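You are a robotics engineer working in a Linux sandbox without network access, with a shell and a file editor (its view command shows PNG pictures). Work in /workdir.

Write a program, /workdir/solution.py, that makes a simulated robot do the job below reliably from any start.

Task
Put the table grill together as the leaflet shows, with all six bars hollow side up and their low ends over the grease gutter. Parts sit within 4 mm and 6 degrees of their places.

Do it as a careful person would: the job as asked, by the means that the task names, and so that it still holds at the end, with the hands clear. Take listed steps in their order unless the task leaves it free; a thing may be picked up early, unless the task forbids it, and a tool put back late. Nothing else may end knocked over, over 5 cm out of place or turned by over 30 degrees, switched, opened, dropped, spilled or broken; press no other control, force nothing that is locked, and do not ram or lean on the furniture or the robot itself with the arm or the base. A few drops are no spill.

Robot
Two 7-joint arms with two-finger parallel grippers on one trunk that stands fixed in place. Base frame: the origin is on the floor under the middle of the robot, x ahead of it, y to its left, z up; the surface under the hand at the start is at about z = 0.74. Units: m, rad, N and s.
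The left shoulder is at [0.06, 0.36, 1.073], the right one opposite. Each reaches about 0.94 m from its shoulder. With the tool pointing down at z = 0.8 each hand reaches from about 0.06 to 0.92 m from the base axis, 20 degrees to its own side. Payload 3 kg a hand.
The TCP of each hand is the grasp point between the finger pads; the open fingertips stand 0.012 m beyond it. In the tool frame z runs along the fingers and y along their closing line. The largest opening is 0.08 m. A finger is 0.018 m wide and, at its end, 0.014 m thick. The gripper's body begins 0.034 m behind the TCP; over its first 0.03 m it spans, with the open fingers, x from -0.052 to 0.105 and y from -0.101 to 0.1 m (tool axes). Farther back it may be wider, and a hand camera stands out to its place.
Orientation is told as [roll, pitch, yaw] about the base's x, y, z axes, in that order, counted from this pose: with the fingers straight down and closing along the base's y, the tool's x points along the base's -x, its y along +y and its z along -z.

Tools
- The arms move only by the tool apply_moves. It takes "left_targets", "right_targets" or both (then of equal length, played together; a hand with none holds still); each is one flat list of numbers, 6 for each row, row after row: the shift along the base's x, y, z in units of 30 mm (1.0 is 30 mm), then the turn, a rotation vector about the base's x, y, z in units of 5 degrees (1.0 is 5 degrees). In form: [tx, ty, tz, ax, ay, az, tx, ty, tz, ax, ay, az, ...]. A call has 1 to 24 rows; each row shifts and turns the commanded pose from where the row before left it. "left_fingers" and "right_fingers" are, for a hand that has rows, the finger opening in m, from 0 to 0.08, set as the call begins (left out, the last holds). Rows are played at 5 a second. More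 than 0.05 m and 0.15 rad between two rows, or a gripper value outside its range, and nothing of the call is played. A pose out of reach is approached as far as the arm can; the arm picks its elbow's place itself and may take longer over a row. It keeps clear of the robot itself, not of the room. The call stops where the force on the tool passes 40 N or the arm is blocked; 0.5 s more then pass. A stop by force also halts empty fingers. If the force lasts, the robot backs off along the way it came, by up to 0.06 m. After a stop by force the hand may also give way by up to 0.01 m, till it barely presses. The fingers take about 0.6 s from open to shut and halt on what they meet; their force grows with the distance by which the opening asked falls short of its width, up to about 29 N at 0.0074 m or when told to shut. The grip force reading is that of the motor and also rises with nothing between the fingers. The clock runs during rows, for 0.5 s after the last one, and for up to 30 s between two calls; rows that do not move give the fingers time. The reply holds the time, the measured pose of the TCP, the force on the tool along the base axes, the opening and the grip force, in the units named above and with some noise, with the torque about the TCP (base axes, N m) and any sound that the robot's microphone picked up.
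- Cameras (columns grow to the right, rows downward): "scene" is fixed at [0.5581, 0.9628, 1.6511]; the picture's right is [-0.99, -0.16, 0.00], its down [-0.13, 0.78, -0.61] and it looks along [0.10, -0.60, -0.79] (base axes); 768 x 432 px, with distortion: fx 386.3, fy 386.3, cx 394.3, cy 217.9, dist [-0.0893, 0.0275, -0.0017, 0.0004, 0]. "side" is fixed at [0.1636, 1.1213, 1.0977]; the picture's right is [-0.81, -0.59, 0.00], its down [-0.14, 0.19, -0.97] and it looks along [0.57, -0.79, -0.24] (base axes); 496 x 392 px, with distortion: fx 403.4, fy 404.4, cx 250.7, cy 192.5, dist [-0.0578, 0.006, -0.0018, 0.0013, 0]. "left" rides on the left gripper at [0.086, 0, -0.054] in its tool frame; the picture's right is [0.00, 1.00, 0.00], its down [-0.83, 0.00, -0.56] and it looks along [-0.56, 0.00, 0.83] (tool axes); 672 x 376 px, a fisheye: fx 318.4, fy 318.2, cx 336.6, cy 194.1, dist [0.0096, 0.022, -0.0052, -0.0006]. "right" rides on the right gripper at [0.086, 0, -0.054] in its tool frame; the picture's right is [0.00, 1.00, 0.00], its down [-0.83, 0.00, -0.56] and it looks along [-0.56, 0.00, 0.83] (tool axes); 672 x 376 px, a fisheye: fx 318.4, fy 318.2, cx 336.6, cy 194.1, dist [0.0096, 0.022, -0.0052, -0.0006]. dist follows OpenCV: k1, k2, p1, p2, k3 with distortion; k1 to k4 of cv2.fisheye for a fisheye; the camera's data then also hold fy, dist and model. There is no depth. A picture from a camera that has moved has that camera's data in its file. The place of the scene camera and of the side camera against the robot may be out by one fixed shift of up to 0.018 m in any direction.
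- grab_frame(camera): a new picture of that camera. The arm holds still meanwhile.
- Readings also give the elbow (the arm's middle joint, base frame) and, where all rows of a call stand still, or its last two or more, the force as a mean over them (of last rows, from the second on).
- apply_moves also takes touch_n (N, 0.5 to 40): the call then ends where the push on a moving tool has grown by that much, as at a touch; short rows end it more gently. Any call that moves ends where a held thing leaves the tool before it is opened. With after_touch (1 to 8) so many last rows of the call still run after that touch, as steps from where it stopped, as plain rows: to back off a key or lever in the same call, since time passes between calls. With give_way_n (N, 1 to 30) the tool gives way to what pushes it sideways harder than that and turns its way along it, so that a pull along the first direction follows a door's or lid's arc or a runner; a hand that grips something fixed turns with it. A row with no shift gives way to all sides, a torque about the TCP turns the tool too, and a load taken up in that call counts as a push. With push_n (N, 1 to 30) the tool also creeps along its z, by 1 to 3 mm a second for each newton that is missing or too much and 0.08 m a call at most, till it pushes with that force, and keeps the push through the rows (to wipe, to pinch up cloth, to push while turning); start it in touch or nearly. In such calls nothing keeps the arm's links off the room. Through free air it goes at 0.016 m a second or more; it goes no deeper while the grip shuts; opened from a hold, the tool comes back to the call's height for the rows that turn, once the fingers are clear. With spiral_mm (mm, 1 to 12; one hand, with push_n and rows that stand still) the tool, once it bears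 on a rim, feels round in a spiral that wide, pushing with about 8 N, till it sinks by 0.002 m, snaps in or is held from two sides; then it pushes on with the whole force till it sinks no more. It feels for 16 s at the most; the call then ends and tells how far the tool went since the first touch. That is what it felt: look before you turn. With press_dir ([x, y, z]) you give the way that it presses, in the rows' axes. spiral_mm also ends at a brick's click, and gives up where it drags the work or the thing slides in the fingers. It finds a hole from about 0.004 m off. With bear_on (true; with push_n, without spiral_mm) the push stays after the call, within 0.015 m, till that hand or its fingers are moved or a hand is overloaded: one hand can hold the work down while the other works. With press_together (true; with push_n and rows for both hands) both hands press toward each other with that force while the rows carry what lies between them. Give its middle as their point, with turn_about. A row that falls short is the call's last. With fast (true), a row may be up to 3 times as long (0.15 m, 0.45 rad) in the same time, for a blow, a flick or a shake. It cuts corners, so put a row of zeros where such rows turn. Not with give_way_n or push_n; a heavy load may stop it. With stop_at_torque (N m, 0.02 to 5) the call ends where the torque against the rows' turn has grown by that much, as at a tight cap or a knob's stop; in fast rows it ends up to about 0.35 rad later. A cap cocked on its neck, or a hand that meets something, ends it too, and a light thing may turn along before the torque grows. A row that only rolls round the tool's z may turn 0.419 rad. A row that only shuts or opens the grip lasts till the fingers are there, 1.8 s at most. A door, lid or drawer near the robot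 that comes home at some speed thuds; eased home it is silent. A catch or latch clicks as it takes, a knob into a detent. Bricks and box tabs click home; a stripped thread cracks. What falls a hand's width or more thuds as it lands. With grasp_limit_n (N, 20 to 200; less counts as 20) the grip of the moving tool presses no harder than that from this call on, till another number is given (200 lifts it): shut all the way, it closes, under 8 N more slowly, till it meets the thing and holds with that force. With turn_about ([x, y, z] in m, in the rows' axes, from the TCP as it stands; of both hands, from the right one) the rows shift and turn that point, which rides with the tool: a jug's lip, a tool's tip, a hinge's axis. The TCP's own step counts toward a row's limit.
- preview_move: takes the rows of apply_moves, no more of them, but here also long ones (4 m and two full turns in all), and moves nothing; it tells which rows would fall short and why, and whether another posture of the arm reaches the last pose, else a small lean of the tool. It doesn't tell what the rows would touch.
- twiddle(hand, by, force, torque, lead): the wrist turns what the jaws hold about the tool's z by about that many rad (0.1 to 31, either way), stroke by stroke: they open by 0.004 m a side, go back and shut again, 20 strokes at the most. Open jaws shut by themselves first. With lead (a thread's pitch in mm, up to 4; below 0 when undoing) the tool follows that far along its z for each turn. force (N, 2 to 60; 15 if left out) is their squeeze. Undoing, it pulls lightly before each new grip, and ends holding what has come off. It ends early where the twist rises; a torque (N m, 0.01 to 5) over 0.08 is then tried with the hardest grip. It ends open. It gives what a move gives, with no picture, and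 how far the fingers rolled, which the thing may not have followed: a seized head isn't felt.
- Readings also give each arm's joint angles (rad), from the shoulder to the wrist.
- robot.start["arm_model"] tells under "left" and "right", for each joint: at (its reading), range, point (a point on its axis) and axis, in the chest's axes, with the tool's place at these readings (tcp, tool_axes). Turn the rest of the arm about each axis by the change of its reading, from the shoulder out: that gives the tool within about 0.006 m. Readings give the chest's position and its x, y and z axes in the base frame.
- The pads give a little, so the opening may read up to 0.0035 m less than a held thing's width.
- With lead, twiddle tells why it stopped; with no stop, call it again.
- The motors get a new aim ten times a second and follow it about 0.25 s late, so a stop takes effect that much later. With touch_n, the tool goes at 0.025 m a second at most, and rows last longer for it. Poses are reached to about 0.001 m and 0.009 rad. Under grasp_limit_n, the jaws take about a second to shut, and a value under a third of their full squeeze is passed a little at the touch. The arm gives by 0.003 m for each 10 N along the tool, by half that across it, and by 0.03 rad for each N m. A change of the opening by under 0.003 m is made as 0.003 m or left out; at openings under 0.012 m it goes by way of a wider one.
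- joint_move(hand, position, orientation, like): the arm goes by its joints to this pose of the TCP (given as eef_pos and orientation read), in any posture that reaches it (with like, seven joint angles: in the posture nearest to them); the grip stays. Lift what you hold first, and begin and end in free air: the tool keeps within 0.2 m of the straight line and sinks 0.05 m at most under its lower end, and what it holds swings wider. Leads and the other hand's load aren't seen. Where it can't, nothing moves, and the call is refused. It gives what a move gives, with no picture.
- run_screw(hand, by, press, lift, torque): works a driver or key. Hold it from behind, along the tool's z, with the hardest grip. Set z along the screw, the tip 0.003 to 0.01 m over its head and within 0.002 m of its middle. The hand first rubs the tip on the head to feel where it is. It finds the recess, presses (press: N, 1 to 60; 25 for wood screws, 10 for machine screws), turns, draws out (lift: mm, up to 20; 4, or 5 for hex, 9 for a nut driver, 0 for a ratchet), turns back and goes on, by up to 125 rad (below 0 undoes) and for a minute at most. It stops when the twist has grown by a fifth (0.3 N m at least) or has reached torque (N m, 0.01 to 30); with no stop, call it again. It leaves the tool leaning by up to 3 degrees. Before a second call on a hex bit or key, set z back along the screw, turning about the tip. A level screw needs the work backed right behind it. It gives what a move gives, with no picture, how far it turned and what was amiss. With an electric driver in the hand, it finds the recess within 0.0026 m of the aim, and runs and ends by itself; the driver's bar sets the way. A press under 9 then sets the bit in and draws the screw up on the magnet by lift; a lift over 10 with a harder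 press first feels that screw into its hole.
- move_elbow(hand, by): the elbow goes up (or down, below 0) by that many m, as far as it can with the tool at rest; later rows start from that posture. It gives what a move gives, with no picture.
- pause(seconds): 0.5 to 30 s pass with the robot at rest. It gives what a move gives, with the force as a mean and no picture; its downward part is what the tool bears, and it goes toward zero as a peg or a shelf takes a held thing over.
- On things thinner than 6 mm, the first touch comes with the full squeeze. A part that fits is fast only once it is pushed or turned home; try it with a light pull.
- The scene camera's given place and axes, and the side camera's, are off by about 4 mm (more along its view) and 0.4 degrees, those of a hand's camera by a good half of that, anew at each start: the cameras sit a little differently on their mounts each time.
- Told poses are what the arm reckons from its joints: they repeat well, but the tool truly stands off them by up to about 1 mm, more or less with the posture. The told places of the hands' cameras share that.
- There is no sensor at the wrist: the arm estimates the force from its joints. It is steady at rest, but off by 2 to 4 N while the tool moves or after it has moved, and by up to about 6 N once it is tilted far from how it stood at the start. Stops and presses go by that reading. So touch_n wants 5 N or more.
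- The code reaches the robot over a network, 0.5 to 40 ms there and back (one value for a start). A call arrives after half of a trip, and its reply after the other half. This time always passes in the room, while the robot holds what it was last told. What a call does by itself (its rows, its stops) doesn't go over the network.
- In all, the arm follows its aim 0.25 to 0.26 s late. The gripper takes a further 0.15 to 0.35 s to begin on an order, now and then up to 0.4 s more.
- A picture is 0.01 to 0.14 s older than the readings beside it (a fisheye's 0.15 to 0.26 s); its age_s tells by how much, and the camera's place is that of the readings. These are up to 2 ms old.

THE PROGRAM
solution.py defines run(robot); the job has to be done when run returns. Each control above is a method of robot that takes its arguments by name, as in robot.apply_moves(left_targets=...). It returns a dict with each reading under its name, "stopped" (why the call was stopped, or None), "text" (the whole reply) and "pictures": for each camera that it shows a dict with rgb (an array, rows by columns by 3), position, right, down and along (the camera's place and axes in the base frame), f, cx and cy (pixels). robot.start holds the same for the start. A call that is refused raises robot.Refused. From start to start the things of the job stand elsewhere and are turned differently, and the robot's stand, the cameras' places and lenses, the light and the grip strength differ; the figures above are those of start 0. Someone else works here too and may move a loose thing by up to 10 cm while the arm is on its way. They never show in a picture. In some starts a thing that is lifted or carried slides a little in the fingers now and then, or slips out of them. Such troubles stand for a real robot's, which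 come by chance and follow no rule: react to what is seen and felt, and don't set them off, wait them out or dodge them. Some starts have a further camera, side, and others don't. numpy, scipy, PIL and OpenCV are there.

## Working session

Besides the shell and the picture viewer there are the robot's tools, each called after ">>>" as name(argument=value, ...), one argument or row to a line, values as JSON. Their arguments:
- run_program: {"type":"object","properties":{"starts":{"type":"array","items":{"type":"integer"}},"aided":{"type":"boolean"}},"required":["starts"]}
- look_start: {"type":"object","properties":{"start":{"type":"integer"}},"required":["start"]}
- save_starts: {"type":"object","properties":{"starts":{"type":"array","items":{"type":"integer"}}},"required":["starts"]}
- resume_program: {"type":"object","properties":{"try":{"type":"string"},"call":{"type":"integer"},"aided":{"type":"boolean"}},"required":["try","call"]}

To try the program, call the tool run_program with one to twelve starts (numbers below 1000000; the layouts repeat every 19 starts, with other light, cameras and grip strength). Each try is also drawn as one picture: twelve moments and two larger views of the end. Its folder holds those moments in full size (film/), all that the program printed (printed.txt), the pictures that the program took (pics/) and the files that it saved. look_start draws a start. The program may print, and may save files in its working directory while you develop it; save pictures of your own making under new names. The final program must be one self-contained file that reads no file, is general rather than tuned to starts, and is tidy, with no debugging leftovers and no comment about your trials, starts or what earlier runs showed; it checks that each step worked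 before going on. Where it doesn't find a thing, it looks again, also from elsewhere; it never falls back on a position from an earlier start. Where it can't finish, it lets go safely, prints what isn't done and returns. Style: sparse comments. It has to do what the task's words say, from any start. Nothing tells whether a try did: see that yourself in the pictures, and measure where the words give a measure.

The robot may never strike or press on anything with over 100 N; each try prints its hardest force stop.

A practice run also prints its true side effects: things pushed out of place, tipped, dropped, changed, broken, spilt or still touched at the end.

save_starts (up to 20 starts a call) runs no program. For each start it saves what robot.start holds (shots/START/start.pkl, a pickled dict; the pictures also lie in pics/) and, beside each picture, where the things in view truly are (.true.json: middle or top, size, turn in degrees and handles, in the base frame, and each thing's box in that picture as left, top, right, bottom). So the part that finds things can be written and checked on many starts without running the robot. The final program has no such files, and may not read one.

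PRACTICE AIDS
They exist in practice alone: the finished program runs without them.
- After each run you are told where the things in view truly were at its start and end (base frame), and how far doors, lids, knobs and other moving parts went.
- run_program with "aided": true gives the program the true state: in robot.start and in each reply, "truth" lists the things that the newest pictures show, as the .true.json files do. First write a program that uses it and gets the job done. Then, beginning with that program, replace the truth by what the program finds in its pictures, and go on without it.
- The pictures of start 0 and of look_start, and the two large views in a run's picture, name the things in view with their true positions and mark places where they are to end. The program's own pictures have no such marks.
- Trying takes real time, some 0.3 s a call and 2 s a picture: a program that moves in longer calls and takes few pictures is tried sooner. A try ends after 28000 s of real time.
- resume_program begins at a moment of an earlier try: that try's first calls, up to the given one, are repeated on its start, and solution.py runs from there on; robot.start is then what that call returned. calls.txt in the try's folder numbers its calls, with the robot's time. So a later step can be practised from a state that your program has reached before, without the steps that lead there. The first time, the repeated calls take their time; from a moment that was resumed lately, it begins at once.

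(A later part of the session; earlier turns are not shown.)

```bash
cd /workdir && cat src/f_scene.py src/h_lookout.py
```

```text
def hand_cloud(opening, slim=False):
    """Points on the hand's underside, in the tool frame. Slim fingers stand for ones that go into a narrow gap."""
    def patch(xs, ys, z):
        return [(x, y, z) for x in xs for y in ys]

    gap = opening / 2 / MM
    points = []
    for z, across in ((12, [7] if slim else [1, 7, 13]), (-12, [12 if slim else 19]), (-22, [18 if slim else 24])):
        points += patch((-8, 0, 8), [side * (gap + y) for y in across for side in (-1, 1)], z)
    points += patch(np.linspace(-24, 24, 7), np.linspace(-100, 100, 27), -34)
    points += patch((-32, 32), np.linspace(-104, 104, 14), -42) + patch((-24, 0, 24), (-106, 106), -44)
    points += patch((-54,), np.linspace(-30, 30, 9), -50)
    points += patch(np.linspace(70, 110, 6), np.linspace(-20, 20, 6), -42)
    return np.array(points) * MM


class Relief:
    """The height of a set of shapes over the ground plane of their frame."""

    CELL = 0.002

    def __init__(self, items, ground=0.0):
        points = np.vstack([carry(pose, shape.cloud) for shape, pose in items])
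        self.low = points[:, :2].min(0) - 4 * self.CELL
        cells = np.round((points[:, :2] - self.low) / self.CELL).astype(int)
        heights = np.full(cells.max(0) + 5, ground, np.float32)
        np.maximum.at(heights, tuple(cells.T), points[:, 2])
        self.heights = cv2.dilate(heights, np.ones((3, 3)))

    def depths(self, poses, cloud):
        points, last = carry(poses, cloud), np.array(self.heights.shape) - 1
        cells = np.clip(((points[..., :2] - self.low) / self.CELL + 0.5).astype(int), 0, last)
        return self.heights[cells[..., 0], cells[..., 1]] - points[..., 2]

    def overlap(self, poses, cloud):
        """How far the cloud would have to rise from each pose to come clear."""
        return self.depths(poses, cloud).max(-1)


TIPS = DOWNWARD @ shift(z=-0.012)


class Kind:
    """A sort of part: the ways to hold it, and its places in the brazier's frame."""

    def __init__(self, name, shape, places, play, walls, lever, tips, gap, width, drop, hover, ends=()):
        self.name, self.shape, self.places, self.play = name, shape, places, play
        self.gap, self.width, self.drop, self.hover = gap * MM, width * MM, drop * MM, hover * MM
        self.hand, self.slim_hand = hand_cloud(self.gap), hand_cloud(self.gap, slim=True)
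        half, self.top = shape.points.max(0)[[0, 2]]
        self.rim = box_cloud((shape.points.max(0) + 3 * MM) * (1, 1, 0), 0.006) + self.top * UP
        self.room = box_cloud((shape.points.max(0) + 12 * MM) * (1, 1, 0), 0.012) + 5 * MM * UP
        own = Relief([(shape, np.eye(4))], -1.0)
        options = [(shift(x * MM, 0, tips[0] * MM) @ turn(z=90 * DEG) @ TIPS, 3.0) for x in ends]
        for x, y, tip, tilt in itertools.product(np.arange(-0.084, 0.085, 0.012), walls, tips, range(-30, 31, 10)):
            grip = shift(x, y * MM, (tip + 0.1 * abs(tilt)) * MM) @ turn(y=tilt * DEG) @ TIPS
            if abs(x) < lever * MM and own.overlap(grip, self.hand[self.hand[:, 2] < -0.03]) < -3 * MM:
                end_unseen, shallow = half + x > 0.078, tip > tips[0]
                options.append((grip, (1.25 * x / lever / MM) ** 2 + (tilt / 25) ** 2 + end_unseen + 2 * shallow))
        self.grips, self.costs = map(np.array, zip(*options))


class FlatKind(Kind):
    """A rail that has fallen over. It is held across its width, at a tooth that leaves room for a second hand."""

    def __init__(self):
        super().__init__("rail", FLAT_RAIL, [], None, (0,), lever=38, tips=[0], gap=54, width=42, drop=0, hover=0)
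        at_tooth = np.abs(self.grips[:, 0, 3]) > 0.035
        self.grips, self.costs = self.grips[at_tooth], self.costs[at_tooth]
        self.slim_hand = self.hand - (0, 0, 4 * MM)


PAN_KIND = Kind("coal pan", PAN, [PAN_PLACE], spread(4, 4, 0.3, 0, 0, 2), (-53.5, 53.5),
                lever=62, tips=[13], gap=12, width=2.9, drop=5, hover=50)
RAIL_KIND = Kind("rail", RAIL, RAIL_PLACES, spread(3, 0.7, 0.3, 0.5, 0, 0.3), (0,),
                 lever=38, tips=[18, 23], gap=18, width=6, drop=2, hover=42)
GUTTER_KIND = Kind("gutter", GUTTER, [GUTTER_PLACE], spread(4, 1.5, 0.3, 0, 0, 0.7), (-12.5, 12.5),
                   lever=86, tips=[7], gap=11, width=2.9, drop=4, hover=25, ends=(-108.5, 108.5))
BAR_KIND = Kind("bar", BAR, BAR_PLACES, spread(4, 0.3, 0.3, 0, 0, 0.1), (0,),
                lever=74, tips=[7.5], gap=27, width=23.5, drop=15, hover=25)
FLAT_KIND = FlatKind()
KINDS = [PAN_KIND, RAIL_KIND, FLAT_KIND, GUTTER_KIND, BAR_KIND]
HALF_TURNS = np.array([np.eye(4), turn(z=np.pi)])


def facing(goal, pose):
    """The goal, turned round if that brings it nearer to the pose. Each part looks the same both ways."""
    return goal @ HALF_TURNS[int(goal[:3, 0] @ pose[:3, 0] < 0)]


def close(pose, goal, mm, degrees):
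    miss = to_vector(inv(facing(goal, pose)) @ pose)
    return np.linalg.norm(miss[:3]) < mm * MM and np.linalg.norm(miss[3:]) < degrees * DEG


def on_table(pose):
    return shift(*pose[:2, 3], TABLE_Z) @ turn(z=np.arctan2(pose[1, 0], pose[0, 0]))


def resting(pose):
    """Where a fallen rail ends up when it is slid off what it leans on."""
    return pose if abs(pose[2, 1]) < 0.1 else on_table(pose)


def either_way(shape, guess, views, doubt, blockers):
    return max((Fit(shape, guess @ half, views, doubt, blockers) for half in HALF_TURNS), key=lambda fit: fit.merit)


class Thing:
    """Something that lies on the table, or in its seat on a carrier: a stand, the brazier or a hand."""

    def __init__(self, name, shape, kind=None, seat=None, carrier=None):
        self.name, self.shape, self.kind, self.seat, self.carrier = name, shape, kind, seat, carrier
        self.place, self.lost, self.askew, self.corrections, self.failed_grips = None, seat is None, False, 0, []

    @property
    def pose(self):
        return self.seat if self.carrier is None else self.carrier.pose @ self.seat

    @property
    def held(self):
        return isinstance(self.carrier, Arm)

    @property
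    def flat(self):
        return self.kind is FLAT_KIND

    @property
    def doubt(self):
        return spread(4, 4, 8, 8, 2, 1.5) if self.flat else spread(4, 4, 0.7, 0, 0, 1.5)

    def become(self, kind):
        self.kind, self.shape = kind, kind.shape

    def sits(self, mm, degrees):
        return self.place is not None and close(self.seat, self.kind.places[self.place], mm, degrees)

    def put(self, pose, carrier=None):
        self.seat, self.carrier = pose if carrier is None else inv(carrier.pose) @ pose, carrier


class Berth:
    """Where a part is to go: a seat on the table or on a carrier, which may be one of its kind's places."""

    def __init__(self, seat, carrier=None, place=None):
        self.seat, self.carrier, self.place = seat, carrier, place

    pose = Thing.pose


class Scene:
    """What is known of the things on the table."""

    def __init__(self):
        self.front = None
        self.brazier = Thing("brazier", BRAZIER)
        self.stands = [Thing("bar stand", BAR_STAND), Thing("rail stand", RAIL_STAND)]
        self.parts = [Thing("coal pan", PAN, PAN_KIND)]
        self.parts += [Thing("rail", RAIL, RAIL_KIND, seat, self.stands[1]) for seat in RAIL_SEATS]
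        self.parts += [Thing("gutter", GUTTER, GUTTER_KIND)]
        self.parts += [Thing("bar", BAR, BAR_KIND, seat, self.stands[0]) for seat in BAR_SEATS]
        self.things = [self.brazier] + self.stands + self.parts
        self.berths = {kind: [Berth(part.seat, part.carrier) for part in self.todo(kind) if part.carrier]
                       + [Berth(seat, self.brazier, i) for i, seat in enumerate(kind.places)] for kind in KINDS}

    def todo(self, kind=None):
        return [part for part in self.parts if part.place is None and kind in (None, part.kind)]

    def next_kind(self):
        return min((part.kind for part in self.todo()), key=KINDS.index)

    def held(self):
        return [part for part in self.parts if part.held]

    def astray(self):
        """The placed parts that are off and can still be got at."""
        placed = [part for part in self.parts if part.place is not None]
        return [part for part in placed if part.kind is placed[-1].kind and part.corrections < 5
                and not part.sits(2.0 + 0.4 * part.corrections, 3)]

    def free_places(self, kind):
        return sorted(set(range(len(kind.places))) - {part.place for part in self.parts if part.kind is kind})

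    def riders(self, carrier):
        return [part for part in self.parts if part.carrier is carrier and not part.lost]

    def whole(self, thing, without=()):
        """The shape of a thing with what it carries."""
        riders = [(part.shape, part.seat) for part in self.riders(thing) if part not in without]
        return joined([(thing.shape, np.eye(4))] + riders)

    def blockers(self, *seen):
        """Shapes and poses of what is known to stand round the things that are looked at."""
        return [(thing.shape, thing.pose) for thing in self.things if not thing.held
                and not any(other and (other.lost or other in seen) for other in (thing, thing.carrier))]

    def neighbours(self, part):
        return sum(np.linalg.norm((other.pose - part.pose)[:3, 3]) < 0.045 for other in self.parts) - 1

    def loose(self):
        """The things that stay behind when the brazier is moved."""
        return self.stands + [part for part in self.parts if part.carrier in [None] + self.stands]

    def relief(self, things):
        return Relief([(thing.shape, thing.pose) for thing in things], TABLE_Z)

    def inside_edge(self, points):
        return (points[..., 0] - self.front[0] - self.front[1] * points[..., 1]).min(-1)

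    def search(self, thing, plan):
        """Where the pictures seem to show a lost thing, the best guess first."""
        shape, others = self.whole(thing), self.blockers(thing)
        taken = others and Relief(others, TABLE_Z)

        def free(pose):
            points = carry(pose, shape.points)
            inside = self.inside_edge(points[:, None])
            return -0.12 < inside.min() and inside.max() < 0.52 and not (
                taken and np.mean(taken.depths(pose, shape.points) > 0.006) > 0.15)

        if thing.flat:
            poses = plan.candidates(shape, shift(z=TABLE_Z + 0.012), 3, free)
            berths = [Berth(pose @ shift(0.036 * notches)) for pose in poses for notches in range(-2, 3)]
        else:
            berths = [Berth(pose) for pose in plan.candidates(shape, shift(z=TABLE_Z), 10, free)]
        berths += [berth for berth in self.berths.get(thing.kind, [])
                   if not any(other is thing.shape and close(pose, berth.pose, 15, 180) for other, pose in others)]
        found = []
        for berth in berths:
            points = carry(berth.pose, shape.points[::5])
            shown = {view: view.sees(points, others).mean() for view in plan.views}
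            view = max(shown, key=lambda view: shown[view] - np.linalg.norm(view.eye - berth.pose[:3, 3]))
            if shown[view] > max(0.3, 0 if berth.carrier else 0.7 * view.sees(points).mean()):
                fit = either_way(shape, berth.pose, [view], thing.doubt, others)
                found.append((fit.merit, berth if berth.carrier else Berth(fit.pose)))
        return [berth for merit, berth in sorted(found, key=lambda item: -item[0]) if merit > 0.9]
SEEN = 0.65


class Lookout:
    """Keeps the scene in step with what the hands' cameras show."""

    def __init__(self, robot):
        self.arms = [Arm(robot, "left"), Arm(robot, "right")]
        self.scene, self.overview = Scene(), None

    def use(self, arm):
        for other in self.arms:
            if other is not arm and np.linalg.norm((other.pose - other.home)[:3, 3]) > 0.03:
                other.travel(other.home)
        if arm:
            arm.unwind()

    def peer(self, x, ys, distance, arm=None):
        """Pictures of points on the table from above, by default with the arm that is handiest."""
        riders, middle = self.scene.riders, np.array([x, np.mean(ys), TABLE_Z])
        arm = arm or min(self.arms, key=lambda arm: np.linalg.norm(arm.shoulder - middle) - 0.2 * len(riders(arm)))
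        self.use(arm)
        views = []
        for y in ys:
            views.append(arm.overlook(np.array([x, y, TABLE_Z]), DOWNWARD, None if riders(arm) else 0.08, distance))
            views[-1].load = [(part.shape, part.pose) for part in riders(arm)]
        return views

    def scan(self, x, arm):
        return self.peer(x, (0.56, 0.27) if arm.side > 0 else (-0.26, 0.02), 0.38, arm)

    def survey(self):
        first, views = [arm.look() for arm in self.arms], []
        for arm, start in zip(self.arms, first):
            own = self.scan(0.72, arm)
            views += own
            for opening in (0.03, 0.05, 0.015):
                arm.fingers(opening)
                own.append(arm.look())
                if calibrate([start] + own):
                    break
        self.scene.front, self.overview = table_front(first + views), Plan(views)

    def plans(self, thing):
        """Ever more pictures to search for a thing in, beginning where it was last seen."""
        if thing.seat is None:
            yield self.overview
        else:
            last = thing.pose[:2, 3]
            yield Plan(self.peer(last[0], last[1] + np.array([-0.06, 0.06]), 0.36), last - 0.18, last + 0.18)
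        for x in (0.76, 0.66, 0.82):
            self.overview = Plan([view for arm in self.arms for view in self.scan(x, arm)])
            yield self.overview

    def spot(self, thing, plan, aside):
        """Takes a closer look wherever a plan seems to show a lost thing. Tells whether it was there."""
        scene = self.scene
        for berth in scene.search(thing, plan)[:4]:
            views = self.peer(berth.pose[0, 3], [berth.pose[1, 3] + aside], 0.3)
            fit = either_way(scene.whole(thing), berth.pose, views, thing.doubt, scene.blockers(thing))
            if fit.support > (0.8 if thing.flat else SEEN):
                roll = np.arcsin(fit.pose[2, 1])
                thing.put(fit.pose @ turn(x=-roll if abs(roll) < 7 * DEG else 0), berth.carrier)
                thing.place, thing.lost = berth.place, False
                return True
        return False

    def find(self, thing):
        for plan, aside in zip(self.plans(thing), (0, 0.07, -0.07, 0)):
            if self.spot(thing, plan, aside):
                return
            if thing.kind is RAIL_KIND:
                thing.become(FLAT_KIND)
                if self.spot(thing, plan, aside):
                    return
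                thing.become(RAIL_KIND)
        raise Stuck(f"the {thing.name} could not be found")

    def locate(self, thing, views, doubted=()):
        """Updates the pose of something that stands on the table from the last view, and lines up the others.
        The doubted parts on it have no say."""
        scene, before = self.scene, thing.pose
        doubt = spread(3, 3, 0.7, 0, 0, 1) if len(views) == 1 else spread(2, 2, 0.7, 0, 0, 0.5)
        blockers = scene.blockers(thing) + [(part.shape, part.pose) for part in doubted]
        fit = Fit(scene.whole(thing, doubted), before if thing.flat else on_table(before), views[-1:], doubt, blockers)
        if fit.support < SEEN:
            thing.lost = True
            raise Trouble(f"the {thing.name} is no longer where it was")
        thing.put(fit.pose)
        for view in views[:-1]:
            view.tool = fit.pose @ inv(before) @ view.tool

    def watch(self, view):
        """Makes sure that the things which a picture shows well have not been moved."""
        scene = self.scene
        for thing in scene.things:
            if thing.carrier is None and thing.shape.edges.size + len(scene.riders(thing)):
                shape = scene.whole(thing)
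                if view.sees(carry(thing.pose, shape.points)).mean() > 0.6:
                    self.locate(thing, [view])

    def measure(self, part, views, doubt):
        """Updates the seat of a part on its carrier. Tells whether it was seen there."""
        fit = Fit(part.shape, part.pose, views, doubt, self.scene.blockers(part))
        if fit.support > SEEN:
            part.put(fit.pose, part.carrier)
        return fit.support > SEEN

    def check_hold(self, arm, part):
        if arm.opening < 1.2 * MM:
            part.put(part.pose)
            part.lost = True
            raise Trouble(f"the {part.name} has left the fingers")

    def look_holding(self, arm, part):
        """Takes a picture, and updates how the part lies in the fingers. It may have slid along or down."""
        self.check_hold(arm, part)
        view, blockers, pivot = arm.look(), self.scene.blockers(), inv(part.seat)
        steady = Fit(part.shape, part.pose, [view], spread(1.5, 0.3, 0.7, 1, 0.7, 0.3), blockers, 8, pivot)
        slid = Fit(part.shape, part.pose, [view], spread(6, 0.4, 4, 3, 6, 0.3), blockers, 32, pivot)
        along, _, up = (inv(steady.pose) @ slid.pose)[:3, 3] / MM
        fit = slid if up < 1 and slid.merit > steady.merit + 0.1 + 0.04 * abs(along) else steady
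        if steady.count > 15:
            if fit.support < 0.5:
                part.askew = True
                raise Trouble(f"the {part.name} lies askew in the fingers")
            part.put(fit.pose, arm)
        view.load = [(part.shape, part.pose)]
        return view

    def inspect(self, arm, parts):
        """Measures how parts sit, the most doubtful one being first; from two sides where one seems to be off."""
        views, centre = [], np.mean([part.pose[:3, 3] for part in parts], axis=0)
        for yaw in (0, -40 * DEG * np.sign(wrap(arm.heading(arm.pose)[0] + arm.side))):
            views.append(arm.overlook(centre, turn(z=yaw) @ arm.pose))
            self.locate(self.scene.brazier, views, parts[:1])
            unseen = [part for part in parts if not self.measure(part, views, part.kind.play)]
            parts = [part for part in parts if part in unseen or not part.sits(1.5, 2)]
            if not parts:
                return
        for part in unseen:
            part.place, part.lost = None, True
```

```bash
cd /workdir && cat exp/x17.py exp/x18.py exp/trace.py exp/common.py exp/fresh.py; cat runs/059*/printed.txt 2>/dev/null | head -40; ls runs | tail -12
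```

```text
_pick=Job.pick
PLAN={}
def pick(self,arm,part,grip,goal):
    _pick(self,arm,part,grip,goal)
    if part.kind is RAIL_KIND:
        if not PLAN:
            rng=np.random.default_rng(int(self.robot.start['left_eef_pos'][0]*1e5));PLAN.update(n=int(rng.integers(2)),h=rng.uniform(0.06,0.12),y=rng.choice([-1,1])*rng.uniform(3,6)*MM)
        if PLAN['n']==0:
            PLAN['n']=-9;start=self.origin.pose
            arm.slide(shift(*start[:3,1]*PLAN['y']+(PLAN['h']-0.04)*UP)@arm.aim);arm.fingers(0.014);arm.fingers(0.0)
            print('dropped',len(self.scene.todo(RAIL_KIND)),'h%.0f y%.0f'%(PLAN['h']/MM,PLAN['y']/MM))
        PLAN['n']-=1
Job.pick=pick
_adv=Job.advance
def advance(self):
    if self.scene.next_kind() is GUTTER_KIND: raise Stuck('enough')
    _adv(self)
Job.advance=advance
def run(robot):
    spy=Spy(robot);job=Job(spy);L,R=job.arms
    def rail():
        L.look();c=[t for t in TRUTH[0] if 'rail' in t['name'] and t['tilt']>45];return c[0] if c else None
    L.travel(shift(0.7,0.39,0.95)@DOWNWARD,0.04);t=rail()
    for depth,opening,x in ((0.002,0.04,-0.03),(0.003,0.04,-0.03),(0.005,0.04,-0.03),(0.003,0.0,-0.03)):
        flat=shift(*t['centre'])@turn(z=t['yaw']*DEG);dip=flat@shift(x,0,0.003)@turn(z=-90*DEG)@TIPS
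        L.travel(shift(z=0.02)@dip,opening);L.slide(shift(z=-depth)@dip,step=0.004);F=FORCE['left'].copy()
        way=shift(*-0.05*flat[:3,0]);ok=L.slide(way@shift(z=-depth)@dip,step=0.004);F2=FORCE['left'].copy()
        L.slide(shift(z=0.06)@L.aim);n=rail()
        print(depth,opening,ok,F,F2,'moved',((np.array(n['centre'])-t['centre'])@flat[:3,:3]/MM).round(1),n['yaw']);t=n
    job.use(None)
import time,traceback
T0=time.time()
_Fit=Fit.__init__
NAMES={id(BRAZIER):'brazier',id(PAN):'pan',id(GUTTER):'gutter',id(RAIL):'rail',id(FLAT_RAIL):'flat',id(BAR):'bar',id(BAR_SET):'barset',id(RAIL_SET):'railset'}
OUT=open('trace.txt','w')
JOB=[]
NCALL=[0]
def say(*a): print(*a,file=OUT,flush=True)
_whole=Scene.whole
def whole(self,thing,*a):
    s=_whole(self,thing,*a);s.label=NAMES.get(id(thing.shape),thing.name)+'+';return s
Scene.whole=whole
def finit(self,shape,guess,views,doubt,*a,**k):
    _Fit(self,shape,guess,views,doubt,*a,**k)
    name=getattr(shape,'label',None) or NAMES.get(id(shape),'set')
    say('     fit',name,'v',[getattr(v,'n',-1) for v in views],'d',fmt(inv(guess)@self.pose),'sup %.2f n %d'%(self.support,self.count),'m %.2f'%self.merit)
    FITS.append(dict(shape=name.rstrip('+'),views=[getattr(v,'n',-1) for v in views],pose=self.pose.tolist(),support=float(self.support)));json.dump(FITS,open('fits.json','w'))
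FITS=[]
Fit.__init__=finit
_look2=Arm.look
def look2(self):
    v=_look2(self);v.n=len(LOG)-1
    if TRUTH:
        LOG[-1]['truth']=[[t['name'],t['centre'],t['yaw'],t.get('tilt'),t.get('foot_top_z')] for t in TRUTH[0]]
        for p in (JOB[0].scene.riders(self) if JOB and JOB[0].scene else []):
            c=[t for t in TRUTH[0] if p.name.split()[-1] in t['name']]
            mid=carry(p.pose,[0,0,p.kind.top/2])
            if c: t=min(c,key=lambda t:np.linalg.norm(t['centre']-mid));c=np.array(t['centre']);say('   truth held',v.n,p.name,(carry(inv(self.pose),c)/MM).round(1),'off',(((c-mid)@p.pose[:3,:3])/MM).round(1),'tilt',t['tilt'],'h',round((t['foot_top_z'][1]-t['foot_top_z'][0])/MM))
    return v
TRUTH=[]
Arm.look=look2
_play=Arm.play
def play(self,poses,opening=None,touch=None):
    ok=_play(self,poses,opening,touch)
    e=inv(poses[-1])@self.pose
    if not ok or opening is not None or touch or np.linalg.norm(e[:3,3])>0.0015: say('       play',NCALL[0],self.name,'ok' if ok else 'STOP',touch,'miss',fmt(e),'F',FORCE.get(self.name),'w %.1f'%(self.opening/MM))
    return ok
Arm.play=play
def show(x):
    if isinstance(x,Berth): return 'berth(%s %s %s)'%(x.carrier and x.carrier.name,x.place,fmt(x.seat))
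    if isinstance(x,list): return str([show(y) for y in x])
    return x.name if hasattr(x,'name') else fmt(x) if isinstance(x,np.ndarray) and x.shape==(4,4) else str(x)[:30]
def snapshot():
    j=JOB[0]
    if j.scene.front is None: return
    S=j.scene;idx={id(t):i for i,t in enumerate(S.things)};idx.update({id(a):a.name for a in j.arms})
    SNAPS.append(dict(v=1,call=NCALL[0],view=len(LOG),front=list(S.front),mounts=[a.mount.tolist() for a in j.arms],things=[dict(seat=None if t.seat is None else t.seat.tolist(),carrier=idx.get(id(t.carrier)),place=t.place,lost=bool(t.lost),flat=t.flat) for t in S.things]))
    for k in ('goal','origin'):
        b=getattr(j,k,None);SNAPS[-1][k]=b and [b.seat.tolist(),idx.get(id(b.carrier)),b.place and int(b.place)]
    r=j.arms[0].robot.start;SNAPS[-1]['extra']=json.loads(json.dumps({k:r[k] for k in ('arm_model','chest position')},default=lambda a:a.tolist()))
    json.dump(SNAPS,open('snaps.json','w'))
SNAPS=[];Q={};FORCE={}
def traced(name):
    f=getattr(Job,name)
    def g(self,*a,**k):
        if not JOB: JOB.append(self)
        say(name,' '.join(show(x) for x in a),'call %d t %.0f cpu %.0f'%(NCALL[0],time.time()-T0,time.process_time()),'q',*[np.round(q,1) for q in Q.values()]);snapshot()
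        try: return f(self,*a,**k)
        except (Trouble,Stuck) as e:
            if not hasattr(e,'said'): e.said=1;say('!!',type(e).__name__,e)
            raise
        finally:
            if name=='inspect':
                for p in a[1]:
                    if p.place is not None: say('  => error',p.name,p.place,fmt(min((inv(p.kind.places[p.place])@p.seat@h for h in HALF_TURNS),key=lambda T:-T[0,0])))
    setattr(Job,name,g)
for n in ('survey','find','pick','place','let_go','inspect','drag','arrange','finish','nudge','adjust','draw_out','put_back','hand_over'):
    if hasattr(Job,n): traced(n)
class Spy:
    def __init__(s,r): s.r=r;s.start=r.start;s.Refused=r.Refused
    def __getattr__(s,n):
        f=getattr(s.r,n)
        def g(**k):
            NCALL[0]+=1;r=f(**k)
            if 'truth' in r and n=='grab_frame': TRUTH[:]=[r['truth']]
            Q.update({a:r[a+'_joint angles'] for a in ('left','right') if a+'_joint angles' in r})
            FORCE.update({a:np.array(r[a+'_contact_force']) for a in ('left','right') if a+'_contact_force' in r})
            if r.get('stopped'): say('       stopped',NCALL[0],str(r['stopped'])[:200])
            for l in r.get('text','').split('\n'):
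                if any(w in l.lower() for w in ('sound','thud','click','hear','short')): say('       text',NCALL[0],l[:200])
            return r
        return g
_run=run
def run(robot):
    try: _run(Spy(robot))
    except Exception: say(traceback.format_exc());print(traceback.format_exc()[-300:])
    print('real %.0f cpu %.0f'%(time.time()-T0,time.process_time()))
np.set_printoptions(suppress=True,precision=1,linewidth=200)
RAIL_SET = joined([(RAIL_STAND, np.eye(4))] + [(RAIL, seat) for seat in RAIL_SEATS])
BAR_SET = joined([(BAR_STAND, np.eye(4))] + [(BAR, seat) for seat in BAR_SEATS])
def yaw_of(T): return np.arctan2(T[1, 0], T[0, 0])
def tpose(c,yaw,z=0.74): return shift(c[0],c[1],z)@turn(z=yaw*DEG)
def things(robot,cams=('scene',)):
    T=[]
    for c in cams: T+=robot.grab_frame(camera=c).get('truth',[])
    return T
def truelayout(T0):
    T=[]
    for t in T0:
        if not any(o['name']==t['name'] and o['centre']==t['centre'] for o in T): T.append(t)
    g=lambda n:[t for t in T if t['name']==n];L={}
    t=g('table brazier')[0];L['brazier']=tpose(t['centre'],t['yaw'])@shift(y=0.018)
    t=g('coal pan')[0];L['pan']=tpose(t['centre'],t['yaw'])
    t=g('grease gutter')[0];L['gutter']=tpose(t['centre'],t['yaw'])
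    r=g('notched rail');L['rails']=tpose(np.mean([t['centre'] for t in r],0),r[0]['yaw'])
    r=g('grill bar');L['bars']=tpose(np.mean([t['centre'] for t in r],0),r[0]['yaw']+90)
    return L
def fmt(T):
    v=to_vector(T);return '%s %s'%((v[:3]/MM).round(1),(v[3:]/DEG).round(1))
def grip(x,y,z,tilt): return shift(x*MM,y*MM,z*MM)@turn(y=tilt*DEG)@DOWNWARD
import json,pickle
LOG=[]
_look=Arm.look
def look(self):
    v=_look(self);LOG.append(dict(arm=self.name,tool=self.pose.tolist(),opening=self.opening,mount=self.mount.tolist()));json.dump(LOG,open('log.json','w'));return v
Arm.look=look
EXTRA={'arm_model': {'left': {'at': [0.07714, 0.06702, 0.05288, 1.99596, -0.00419, 1.07879, 0.13299], 'range': [[-2.86234, 2.86234], [-1.72788, 1.72788], [-2.86234, 2.86234], [0.10472, 3.03687], [-2.86234, 2.86234], [-0.57596, 3.12414], [-3.64774, 2.07694]], 'point': [[0.06, 0.36, 0.0], [0.06, 0.36, 0.0], [0.0811, 0.3584, 0.3153], [0.1627, 0.3477, 0.3098], [0.5369, 0.2984, 0.201], [0.5369, 0.2984, 0.201], [0.6241, 0.2869, 0.094]], 'axis': [[0.0, 0.0, -1.0], [0.0771, 0.997, 0.0], [-0.0668, 0.0052, -0.9978], [0.1295, 0.9916, -0.0035], [-0.8737, 0.1158, 0.4725], [0.1315, 0.9913, 0.0002], [0.0002, -0.0002, 1.0]], 'slides': [False, False, False, False, False, False, False], 'tcp': [0.6241, 0.2869, -0.006], 'tool_axes': [[-1.0, -0.0011, 0.0002], [-0.0011, 1.0, 0.0002], [-0.0002, 0.0002, -1.0]]}, 'right': {'at': [0.38031, -0.05725, 0.0932, 2.17695, 0.00785, 1.02049, 0.47246], 'range': [[-2.86234, 2.86234], [-1.72788, 1.72788], [-2.86234, 2.86234], [0.10472, 3.03687], [-2.86234, 2.86234], [-0.57596, 3.12414], [-3.64774, 2.07694]], 'point': [[0.06, -0.36, 0.0], [0.06, -0.36, 0.0], [0.0432, -0.3667, 0.3155], [0.1165, -0.3291, 0.3202], [0.4467, -0.1608, 0.1901], [0.4467, -0.1608, 0.1901], [0.5252,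 -0.1209, 0.0832]], 'axis': [[0.0, 0.0, 1.0], [-0.3712, 0.9285, 0.0], [-0.0531, -0.0212, 0.9984], [-0.4558, 0.8901, -0.0053], [0.7604, 0.3863, -0.522], [-0.4521, 0.8919, 0.0014], [0.0002, 0.0017, -1.0]], 'slides': [False, False, False, False, False, False, False], 'tcp': [0.5252, -0.1207, -0.0168], 'tool_axes': [[-1.0, 0.0033, -0.0002], [0.0033, 1.0, 0.0017], [0.0002, 0.0017, -1.0]]}}, 'chest position': [0.0, -0.0002, 1.0729]}
_spy=Spy.__init__
def spy(s,r):
    _spy(s,r)
    if 'arm_model' not in r.start or not {'left','right'}<=set(r.start.get('pictures',{})):
        s.start=dict(EXTRA,**r.start);s.start['pictures']={a:r.grab_frame(camera=a)['pictures'][a] for a in ('left','right')}
Spy.__init__=spy
0.002 0.04 True [-1.3  2.2  6.1] [4.3 0.7 6.1] moved [-40.5  -3.5   0. ] 4.0
Traceback (most recent call last):
  File "solution.py", line 1776, in run
    L.travel(shift(z=0.02)@dip,opening);L.slide(shift(z=-depth)@dip,step=0.004);F=FORCE['left'].copy()
    ~~~~~~~~^^^^^^^^^^^^^^^^^^^^^^^^^^^
  File "solution.py", line 659, in travel
    raise Trouble(f"the {self.name} hand met something")
<run_path>.Trouble: the left hand met something
054_start335
054_start336
054_start337
054_start338
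054_start339
055_start335
056_start335
057_start332
058_start152
058_start161
058_start163
059_start152
```

```bash
cd /workdir && cat src/d_vision.py src/b_shapes.py
```

```text
class View:
    """A hand camera's picture. The mount is that camera's pose in the tool frame."""

    def __init__(self, picture, tool, opening, mount):
        self.focal = np.array([picture["f"], picture.get("fy", picture["f"])])
        self.centre = np.array([picture["cx"], picture["cy"]])
        self.dist = np.array(picture["dist"], float)
        self.tool, self.opening, self.mount = tool, opening, mount
        self.hand, self.load = hand_shape(opening), []
        self.image = cv2.GaussianBlur(np.asarray(picture["rgb"], np.float32), (0, 0), 0.5)

    @property
    def pose(self):
        return self.tool @ self.mount

    @property
    def eye(self):
        return self.pose[:3, 3]

    def project(self, points):
        c = carry(inv(self.pose), points)
        r = np.maximum(np.hypot(c[..., 0], c[..., 1]), 1e-9)
        angle = np.arctan2(r, c[..., 2])
        a2, k = np.minimum(angle, 1.4) ** 2, self.dist
        bent = angle * (1 + a2 * (k[0] + a2 * (k[1] + a2 * (k[2] + a2 * k[3]))))
        return c[..., :2] * (bent / r)[..., None] * self.focal + self.centre

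    def inside(self, pixels, border=5):
        size = np.array(self.image.shape[1::-1])
        within = ((pixels > border) & (pixels < size - 1 - border)).all(-1)
        return within & (np.linalg.norm((pixels - self.centre) / self.focal, axis=-1) < 1.05)

    def sees(self, points, blockers=()):
        seen = self.inside(self.project(points))
        for shape, pose in [(self.hand, self.tool), *blockers, *self.load]:
            back, margin = inv(pose), 1.5 * MM * (shape is self.hand)
            seen[seen] = ~shape.cuts(carry(back, self.eye), carry(back, points[seen]), far=0.985, margin=margin)
        return seen

    def sample(self, pixels):
        if pixels.size == 0:
            return np.zeros(pixels.shape[:-1] + (3,), np.float32)
        return cv2.remap(self.image, pixels.astype(np.float32), None, cv2.INTER_LINEAR,
                         borderMode=cv2.BORDER_REPLICATE)


class Profiles:
    """A picture's contrast across expected edges. Offsets count in pixels, or in grains where those look larger."""

    STEP = 0.5

    def __init__(self, view, points, tangents, outward, radius, grain=0.0):
        self.points, self.pixels = points, view.project(points)
        slopes = np.stack([view.project(points + 1e-5 * e) - self.pixels for e in np.eye(3)], 2) / 1e-5
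        along = unit(np.einsum("nij,nj->ni", slopes, tangents))
        across = along[:, ::-1] * (1, -1)
        gain = np.einsum("ni,nij->nj", across, slopes)
        sign = np.where((gain * outward).sum(1) < 0, -1, 1)[:, None]
        scale = np.maximum(grain * np.linalg.norm(gain, axis=1, keepdims=True), 1.0)
        self.across, self.gain = across * sign * scale, gain * sign / scale
        self.offsets = np.arange(-radius - 2, radius + 2.1, self.STEP)
        line = self.pixels[:, None] + self.offsets[:, None] * self.across[:, None]
        profile = sum(view.sample(line + d * along[:, None]) for d in (-1.5, 0, 1.5)) / 3
        self.slope = gaussian_filter1d(profile, 1.0, axis=1, order=1, mode="nearest") / self.STEP
        self.strength = np.linalg.norm(self.slope, axis=2)
        level = gaussian_filter1d(np.linalg.norm(profile, axis=2), 3.0, axis=1, mode="nearest")
        self.contrast = self.strength / (level + 40) * view.inside(line, 2)
        self.peak = np.zeros(self.strength.shape, bool)
        self.peak[:, 1:-1] = (self.strength[:, 1:-1] > self.strength[:, :-2]) & (np.diff(self.strength)[:, 1:] <= 0)
        self.weight = np.ones(len(points))

    def expect(self, shade, otherwise):
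        """Plays down edges that do not get brighter (1) or darker (-1) outwards as they should."""
        self.contrast *= np.where(shade[:, None] * self.slope.sum(2) < 0, otherwise, 1.0)

    def motion(self, frame):
        """The edges' shift for each component of a small move of the points, in that frame."""
        gain = self.gain @ frame[:3, :3]
        return np.c_[gain, np.cross(carry(inv(frame), self.points), gain)]

    def nearest(self, radius):
        """Offset and quality (0 to 1) of the best edge near each sample."""
        s = self.strength
        quality = np.clip((self.contrast - 0.015) / 0.06, 0, 1) * (self.peak & (np.abs(self.offsets) <= radius))
        merit = quality * (1 + 2 * np.minimum(self.contrast, 0.3)) * (1 - 0.6 * np.abs(self.offsets) / radius)
        rows, best = np.arange(len(s)), np.clip(merit.argmax(1), 1, s.shape[1] - 2)
        a, b, c = s[rows, best - 1], s[rows, best], s[rows, best + 1]
        fine = np.clip(0.5 * (a - c) / np.minimum(a - 2 * b + c, -1e-6), -0.5, 0.5)
        return self.offsets[best] + fine * self.STEP, quality[rows, best]

    def matches(self):
        found, quality = self.nearest(2.0)
        return np.minimum(2 * quality, 1) * (np.abs(found) < 1.5)


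class Edges(Profiles):
    """The profiles of those edges of a shape that a view shows."""

    GRAIN = 0.6 * MM

    def __init__(self, view, shape, pose, radius, blockers=()):
        eye = carry(inv(pose), view.eye)
        sight = unit(shape.points - eye)
        facing1, facing2 = -(sight * shape.n1).sum(1), -(sight * shape.n2).sum(1)
        contour = np.minimum(facing1, facing2) < 0.03
        lifted = shape.points + 0.3 * MM * (shape.n1 + shape.n2)
        keep = (np.maximum(facing1, facing2) > 0.03) & (np.abs((sight * shape.tangents).sum(1)) < 0.95)
        keep[keep] = view.sees(carry(pose, lifted[keep]), blockers)
        keep[keep] = ~shape.cuts(eye, lifted[keep])
        outward, R = shape.n2 + np.where(contour, 1, -1)[:, None] * shape.n1, pose[:3, :3].T
        super().__init__(view, carry(pose, shape.points[keep]), shape.tangents[keep] @ R, outward[keep] @ R, radius,
                         self.GRAIN)
        self.outline = contour[keep] & ~shape.cuts(eye, lifted[keep], 1.0, 9.0)
        shade = np.where(self.outline, *shape.shades[keep].T)
        self.weight = np.where(self.outline | (shade != 0), 1.0, np.where(contour[keep], 0.5, 0.3))
        self.expect(shade, 0.35)


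def best_move(profiles, motion, spread):
    """The small move, of about that spread, that lays the most expected edges on edges of the pictures."""
    contrast = np.vstack([p.contrast * p.peak for p in profiles])
    merit = 2 * np.clip((contrast - 0.012) / 0.04, 0, 1) * (1 + np.minimum(contrast, 0.3))
    merit *= np.concatenate([p.weight for p in profiles])[:, None]
    merit[:, [0, -1]] = 0
    every = slice(None, None, 1 + len(merit) // 700)
    merit, motion = merit[every].astype(np.float32), (motion[every] / Profiles.STEP).astype(np.float32)
    rows, middle = np.arange(len(merit)), merit.shape[1] // 2
    random = np.random.default_rng(0)
    sweeps = (np.linspace(-4, 4, 81)[:, None, None] * np.eye(6)).reshape(-1, 6)
    seeds = np.zeros((1, 6))
    for scale, blur in ((1.2, 4.0), (0.35, 2.6), (0.15, 1.8), (0.06, 1.6)):
        bell = -0.5 * (np.arange(-10, 11)[None] / blur) ** 2
        table = np.exp(grey_dilation(np.log(merit + 1e-6), structure=bell))
        for moves in (np.repeat(seeds, 2400 // len(seeds), 0) + scale * random.normal(size=(2400, 6)), None):
            moves = np.vstack([seeds, seeds[0] + sweeps if moves is None else moves])
            offsets = (moves * spread).astype(np.float32) @ motion.T
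            columns = np.clip((offsets + middle + 0.5).astype(int), 0, 2 * middle)
            score = table[rows, columns].sum(1) - (moves ** 2).sum(1)
            seeds = moves[np.argsort(-score)[:24]]
    return seeds[0] * spread


def solve(profiles, motion, radius, spread, offset):
    """A robust step towards the nearest edges, held back by the spread round an earlier estimate."""
    found, quality = map(np.concatenate, zip(*[p.nearest(radius) for p in profiles]))
    quality = quality * np.concatenate([p.weight for p in profiles])
    step, prior = np.zeros(6), np.diag(spread ** -2.0)
    for _ in range(4):
        weight = quality / (1 + ((found - motion @ step) / (0.45 * radius)) ** 2) ** 2
        normal = motion.T @ (motion * weight[:, None]) + prior
        step = np.linalg.solve(normal, motion.T @ (weight * found) - prior @ offset)
    return step


def spread(x=0.0, y=0.0, z=0.0, roll=0.0, pitch=0.0, yaw=0.0):
    """How far (mm, degrees) a pose may be off."""
    return np.maximum([x * MM, y * MM, z * MM, roll * DEG, pitch * DEG, yaw * DEG], 1e-5)


class Fit:
    """The pose near a guess at which a shape's edges lie best on those in the views. The support is the share of
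    edges found; the merit adds that share among the edges that fix the shape lengthwise."""

    def __init__(self, shape, guess, views, doubt, blockers=(), reach=16, pivot=np.eye(4)):
        self.pose, self.support, self.merit, self.count = guess, 0.0, 0.0, 0
        for radius in (reach, 3.0, 2.5, 2.0, 2.0):
            edges = [Edges(view, shape, self.pose, radius, blockers) for view in views]
            motion = np.vstack([e.motion(self.pose @ pivot) for e in edges])
            if len(motion) < 12:
                return
            if radius == reach:
                step = best_move(edges, motion, doubt)
            else:
                step = solve(edges, motion, radius, doubt, to_vector(inv(guess @ pivot) @ self.pose @ pivot))
            self.pose = self.pose @ pivot @ from_vector(step) @ inv(pivot)
        weights, matches = np.hstack([(e.weight, e.matches()) for e in edges])
        crossing = weights * np.abs(np.concatenate([unit(e.gain) for e in edges]) @ self.pose[:3, 0])
        self.count, self.support = weights.sum(), weights @ matches / weights.sum()
        self.merit = self.support + (crossing @ matches + 0.5) / (crossing.sum() + 1)


def calibrate(views):
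    """Corrects a hand camera's mount from where the fingertips show. Tells whether they were found."""
    mount, told, error = views[0].mount, views[0].mount.copy(), np.zeros(6)
    doubt = spread(3, 3, 4, 0.15, 0.15, 0.15)
    for radius, share in ((44, 1.0), (12, 0.4), (3.0, None), (2.0, None), (1.5, None)):
        profiles = []
        for view in views:
            points, tangents, outward = fingertip_edges(view.opening)
            axes = view.tool[:3, :3].T
            profiles.append(Profiles(view, carry(view.tool, points), tangents @ axes, outward @ axes, radius))
            profiles[-1].expect(outward.any(1), 0.2)
        motion = -np.vstack([p.motion(view.pose) for p, view in zip(profiles, views)])
        error += best_move(profiles, motion, share * doubt) if share else solve(profiles, motion, radius, doubt, error)
        mount[:] = told @ from_vector(error)
    return np.mean([p.matches() for p in profiles]) > 0.8


class Plan:
    """Maps of edge directions on level planes over the table, in which shapes are searched for."""

    CELL = 0.003
    BINS = 12

    def __init__(self, views, low=(0.40, -0.60), high=(1.10, 0.95)):
        self.views, self.low = views, np.array(low)
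        self.size = ((np.array(high) - low) / self.CELL).astype(int)
        self.maps = {}

    def level(self, z):
        if z not in self.maps:
            x, y = (self.low[i] + (np.arange(2 * self.size[i]) - 0.5) * self.CELL / 2 for i in (0, 1))
            grid = np.stack(np.broadcast_arrays(x[:, None], y[None], z), -1)
            total, seen = np.zeros((self.BINS, *self.size), np.float32), np.zeros(self.size, np.float32)
            for view in self.views:
                pixels = view.project(grid)
                flat = cv2.GaussianBlur(view.sample(pixels), (0, 0), 0.6)
                gx, gy = (cv2.Sobel(flat, cv2.CV_32F, *d) / 8 for d in ((0, 1), (1, 0)))
                xx, yy, xy = (cv2.blur((a * b).sum(2), (2, 2)) for a, b in ((gx, gx), (gy, gy), (gx, gy)))
                contrast = ((xx - yy) ** 2 + 4 * xy ** 2) ** 0.25 / (np.linalg.norm(flat, axis=2) + 40)
                merit, double = np.sqrt(np.clip((contrast - 0.015) / 0.1, 0, 1)), np.arctan2(2 * xy, xx - yy)
                coarse = grid[::8, ::8]
                shown = view.sees(coarse.reshape(-1, 3)).reshape(coarse.shape[:2])
                trust = shown * (view.eye[2] - z) ** 2 / ((coarse - view.eye) ** 2).sum(2) ** 2
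                trust = cv2.resize(cv2.erode(trust.astype(np.float32), None), tuple(self.size[::-1]))
                for k in range(self.BINS):
                    agree = np.clip((np.cos(double - 2 * np.pi * k / self.BINS) - 0.6) / 0.3, 0, 1)
                    total[k] += trust * cv2.dilate(merit * agree, np.ones((4, 4)))[1::2, 1::2]
                seen += trust
            self.maps[z] = np.pad(total / (seen + 0.1), ((0, 0), (70, 70), (70, 70)))
        return self.maps[z]

    def candidates(self, shape, rest, count, allowed):
        """Likely poses of a shape that lies in the rest pose, shifted and turned on the table."""
        points, tangents = carry(rest, shape.points), shape.tangents @ rest[:3, :3].T
        rising = np.maximum(shape.n1 @ rest[2, :3], shape.n2 @ rest[2, :3])
        top = (rising > 0.5) & (np.abs(tangents[:, 2]) < 0.3) & (points[:, 2] > (points[:, 2].max() + TABLE_Z) / 2)
        chosen = np.flatnonzero(top)
        chosen = chosen[np.linspace(0, len(chosen) - 1, min(len(chosen), 110)).astype(int)]
        maps = [self.level(round(float(z) / 0.004) * 0.004) for z in points[chosen, 2]]
        normals = np.arctan2(tangents[chosen, 0], -tangents[chosen, 1])
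        best, best_yaw = np.zeros(self.size, np.float32), np.zeros(self.size, np.float32)
        for yaw in np.arange(0, 2 * np.pi, 3 * DEG):
            cells = np.round(carry(turn(z=yaw), points[chosen])[:, :2] / self.CELL).astype(int) + 70
            bins = np.round((normals + yaw) / np.pi * self.BINS).astype(int) % self.BINS
            score = np.zeros(self.size, np.float32)
            for level, k, (i, j) in zip(maps, bins, cells):
                score += level[k, i:i + self.size[0], j:j + self.size[1]]
            best_yaw[score > best] = yaw
            np.maximum(best, score, out=best)
        poses = []
        peaks = np.argwhere((best == cv2.dilate(best, np.ones((7, 7)))) & (best > 0.25 * len(chosen)))
        for cell in peaks[np.argsort(-best[tuple(peaks.T)])][:300]:
            pose = shift(*(self.low + cell * self.CELL)) @ turn(z=float(best_yaw[tuple(cell)])) @ rest
            if len(poses) < count and allowed(pose):
                poses.append(pose)
        return poses


def table_front(views):
    """The table's front edge as (x at y = 0, slope), from the step in hue between floor and table."""
    x, y = np.arange(0.36, 0.80, 0.002), np.linspace(-0.3, 0.7, 41)
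    slopes = np.linspace(-0.2, 0.2, 41)
    score = np.zeros((len(slopes), len(x)))
    for view, (i, slope) in itertools.product(views, enumerate(slopes)):
        grid = np.stack(np.broadcast_arrays(x[:, None] + slope * y, y, TABLE_Z - 0.035), -1)
        pixels = view.project(grid)
        colour = view.sample(pixels) + 8
        step = gaussian_filter1d(np.log(colour[..., 1] / colour[..., 0]), 2.0, axis=0, order=1)
        score[i] += (np.clip(step, -0.03, 0.03) * view.inside(pixels, 12)).sum(1)
    i, j = np.unravel_index(score.argmax(), score.shape)
    return x[j], slopes[i]


def box_cloud(half, spacing):
    """Points on a box's surface."""
    axes = [np.linspace(-h, h, int(np.ceil(2 * h / spacing)) + 1) for h in half]
    grid = np.stack(np.meshgrid(*axes), -1).reshape(-1, 3)
    return grid[(np.abs(grid) > half - 1e-9).any(1)]


class Shape:
    """Solid boxes, and samples of edges: point, direction, both faces' normals, and whether the picture gets
    brighter (1) or darker (-1) outwards, on the shape's outline and within it."""

    def __init__(self, boxes, edges=()):
        self.boxes, self.edges = boxes, np.reshape(edges, (-1, 14))
        self.frames = np.array([inv(frame) for frame, _ in boxes])
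        self.halves = np.array([half for _, half in boxes])
        self.points, self.tangents, self.n1, self.n2, self.shades = np.split(self.edges, [3, 6, 9, 12], axis=1)

    def cloud(self):
        return np.vstack([carry(frame, box_cloud(half, 3.5 * MM)) for frame, half in self.boxes])

    def in_boxes(self, points):
        return carry(self.frames, points)

    def contains(self, points):
        return (np.abs(self.in_boxes(points)) < self.halves[:, None]).all(2).any(0)

    def cuts(self, eye, points, near=0.0, far=1.0, margin=0.0):
        """Which rays from the eye meet the shape between these fractions of the way to the points."""
        start = self.in_boxes(eye[None])
        ray = self.in_boxes(points) - start
        ray[np.abs(ray) < 1e-12] = 1e-12
        half = self.halves[:, None] + margin
        a, b = (-half - start) / ray, (half - start) / ray
        return (np.maximum(np.minimum(a, b).max(2), near) < np.minimum(np.maximum(a, b).min(2), far)).any(0)


def joined(items):
    """One shape from (shape, pose) pairs."""
    edges = [np.c_[carry(T, s.points), np.hstack([v @ T[:3, :3].T for v in (s.tangents, s.n1, s.n2)]), s.shades]
             for s, T in items]
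    return Shape([(T @ frame, half) for s, T in items for frame, half in s.boxes], np.vstack(edges))


class Sketch:
    """Builds a shape from measures in mm."""

    def __init__(self):
        self.boxes, self.lines = [], []

    def solid(self, lo, hi, frame=np.eye(4)):
        lo, hi = np.array(lo) * MM, np.array(hi) * MM
        self.boxes.append((frame @ shift(*(lo + hi) / 2), np.abs(hi - lo) / 2))

    def prism(self, outline, axis, lo, hi):
        """Edges of an anticlockwise outline that is drawn out along an axis."""
        u, v, w = np.eye(3)[[i for i in range(3) if i != axis] + [axis]]
        corners = [a * u + b * v for a, b in outline]
        sides = [unit(b - a) for a, b in zip(corners, corners[1:] + corners[:1])]
        normals = [s @ v * u - s @ u * v for s in sides]
        for i, a in enumerate(corners):
            b = corners[(i + 1) % len(corners)]
            self.lines += [(a + lo * w, b + lo * w, normals[i], -w, 0), (a + hi * w, b + hi * w, normals[i], w, 0)]
            if sides[i] @ normals[i - 1] < -0.5:
                self.lines.append((a + lo * w, a + hi * w, normals[i - 1], normals[i], 0))

    def block(self, lo, hi):
        lo, hi = np.minimum(lo, hi), np.maximum(lo, hi)
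        self.solid(lo, hi)
        self.prism([(lo[0], lo[1]), (hi[0], lo[1]), (hi[0], hi[1]), (lo[0], hi[1])], 2, lo[2], hi[2])

    def ring(self, length, width, z, level, inward, shade=0, corner=0.0):
        """The edges between a level face, which looks up (1) or down (-1), and four walls with rounded corners."""
        corners = np.array([(-length, -width, z), (length, -width, z), (length, width, z), (-length, width, z)])
        for a, b in zip(corners, np.roll(corners, -1, 0)):
            along = unit(b - a)
            self.lines.append((a + corner * along, b - corner * along, level * UP, inward * np.cross(UP, along), shade))

    def shape(self, spacing=4.0, dark=False):
        rows = []
        for a, b, n1, n2, shade in self.lines:
            length = np.linalg.norm(b - a)
            count = int(np.clip(length / spacing, 2, 36)) if length > 4.5 else 0
            rows += [np.r_[(a + (b - a) * s / length) * MM, (b - a) / length, n1, n2, dark, shade]
                     for s in np.linspace(2.2, length - 2.2, count)]
        s = Shape(self.boxes, rows)
        probes = (s.n1 + s.n2, s.n1 - 0.3 * s.n2, s.n2 - 0.3 * s.n1)
        front, *sides = (s.contains(s.points + 0.4 * MM * probe) for probe in probes)
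        return Shape(self.boxes, s.edges[~front & (sides[0] == sides[1])])
```

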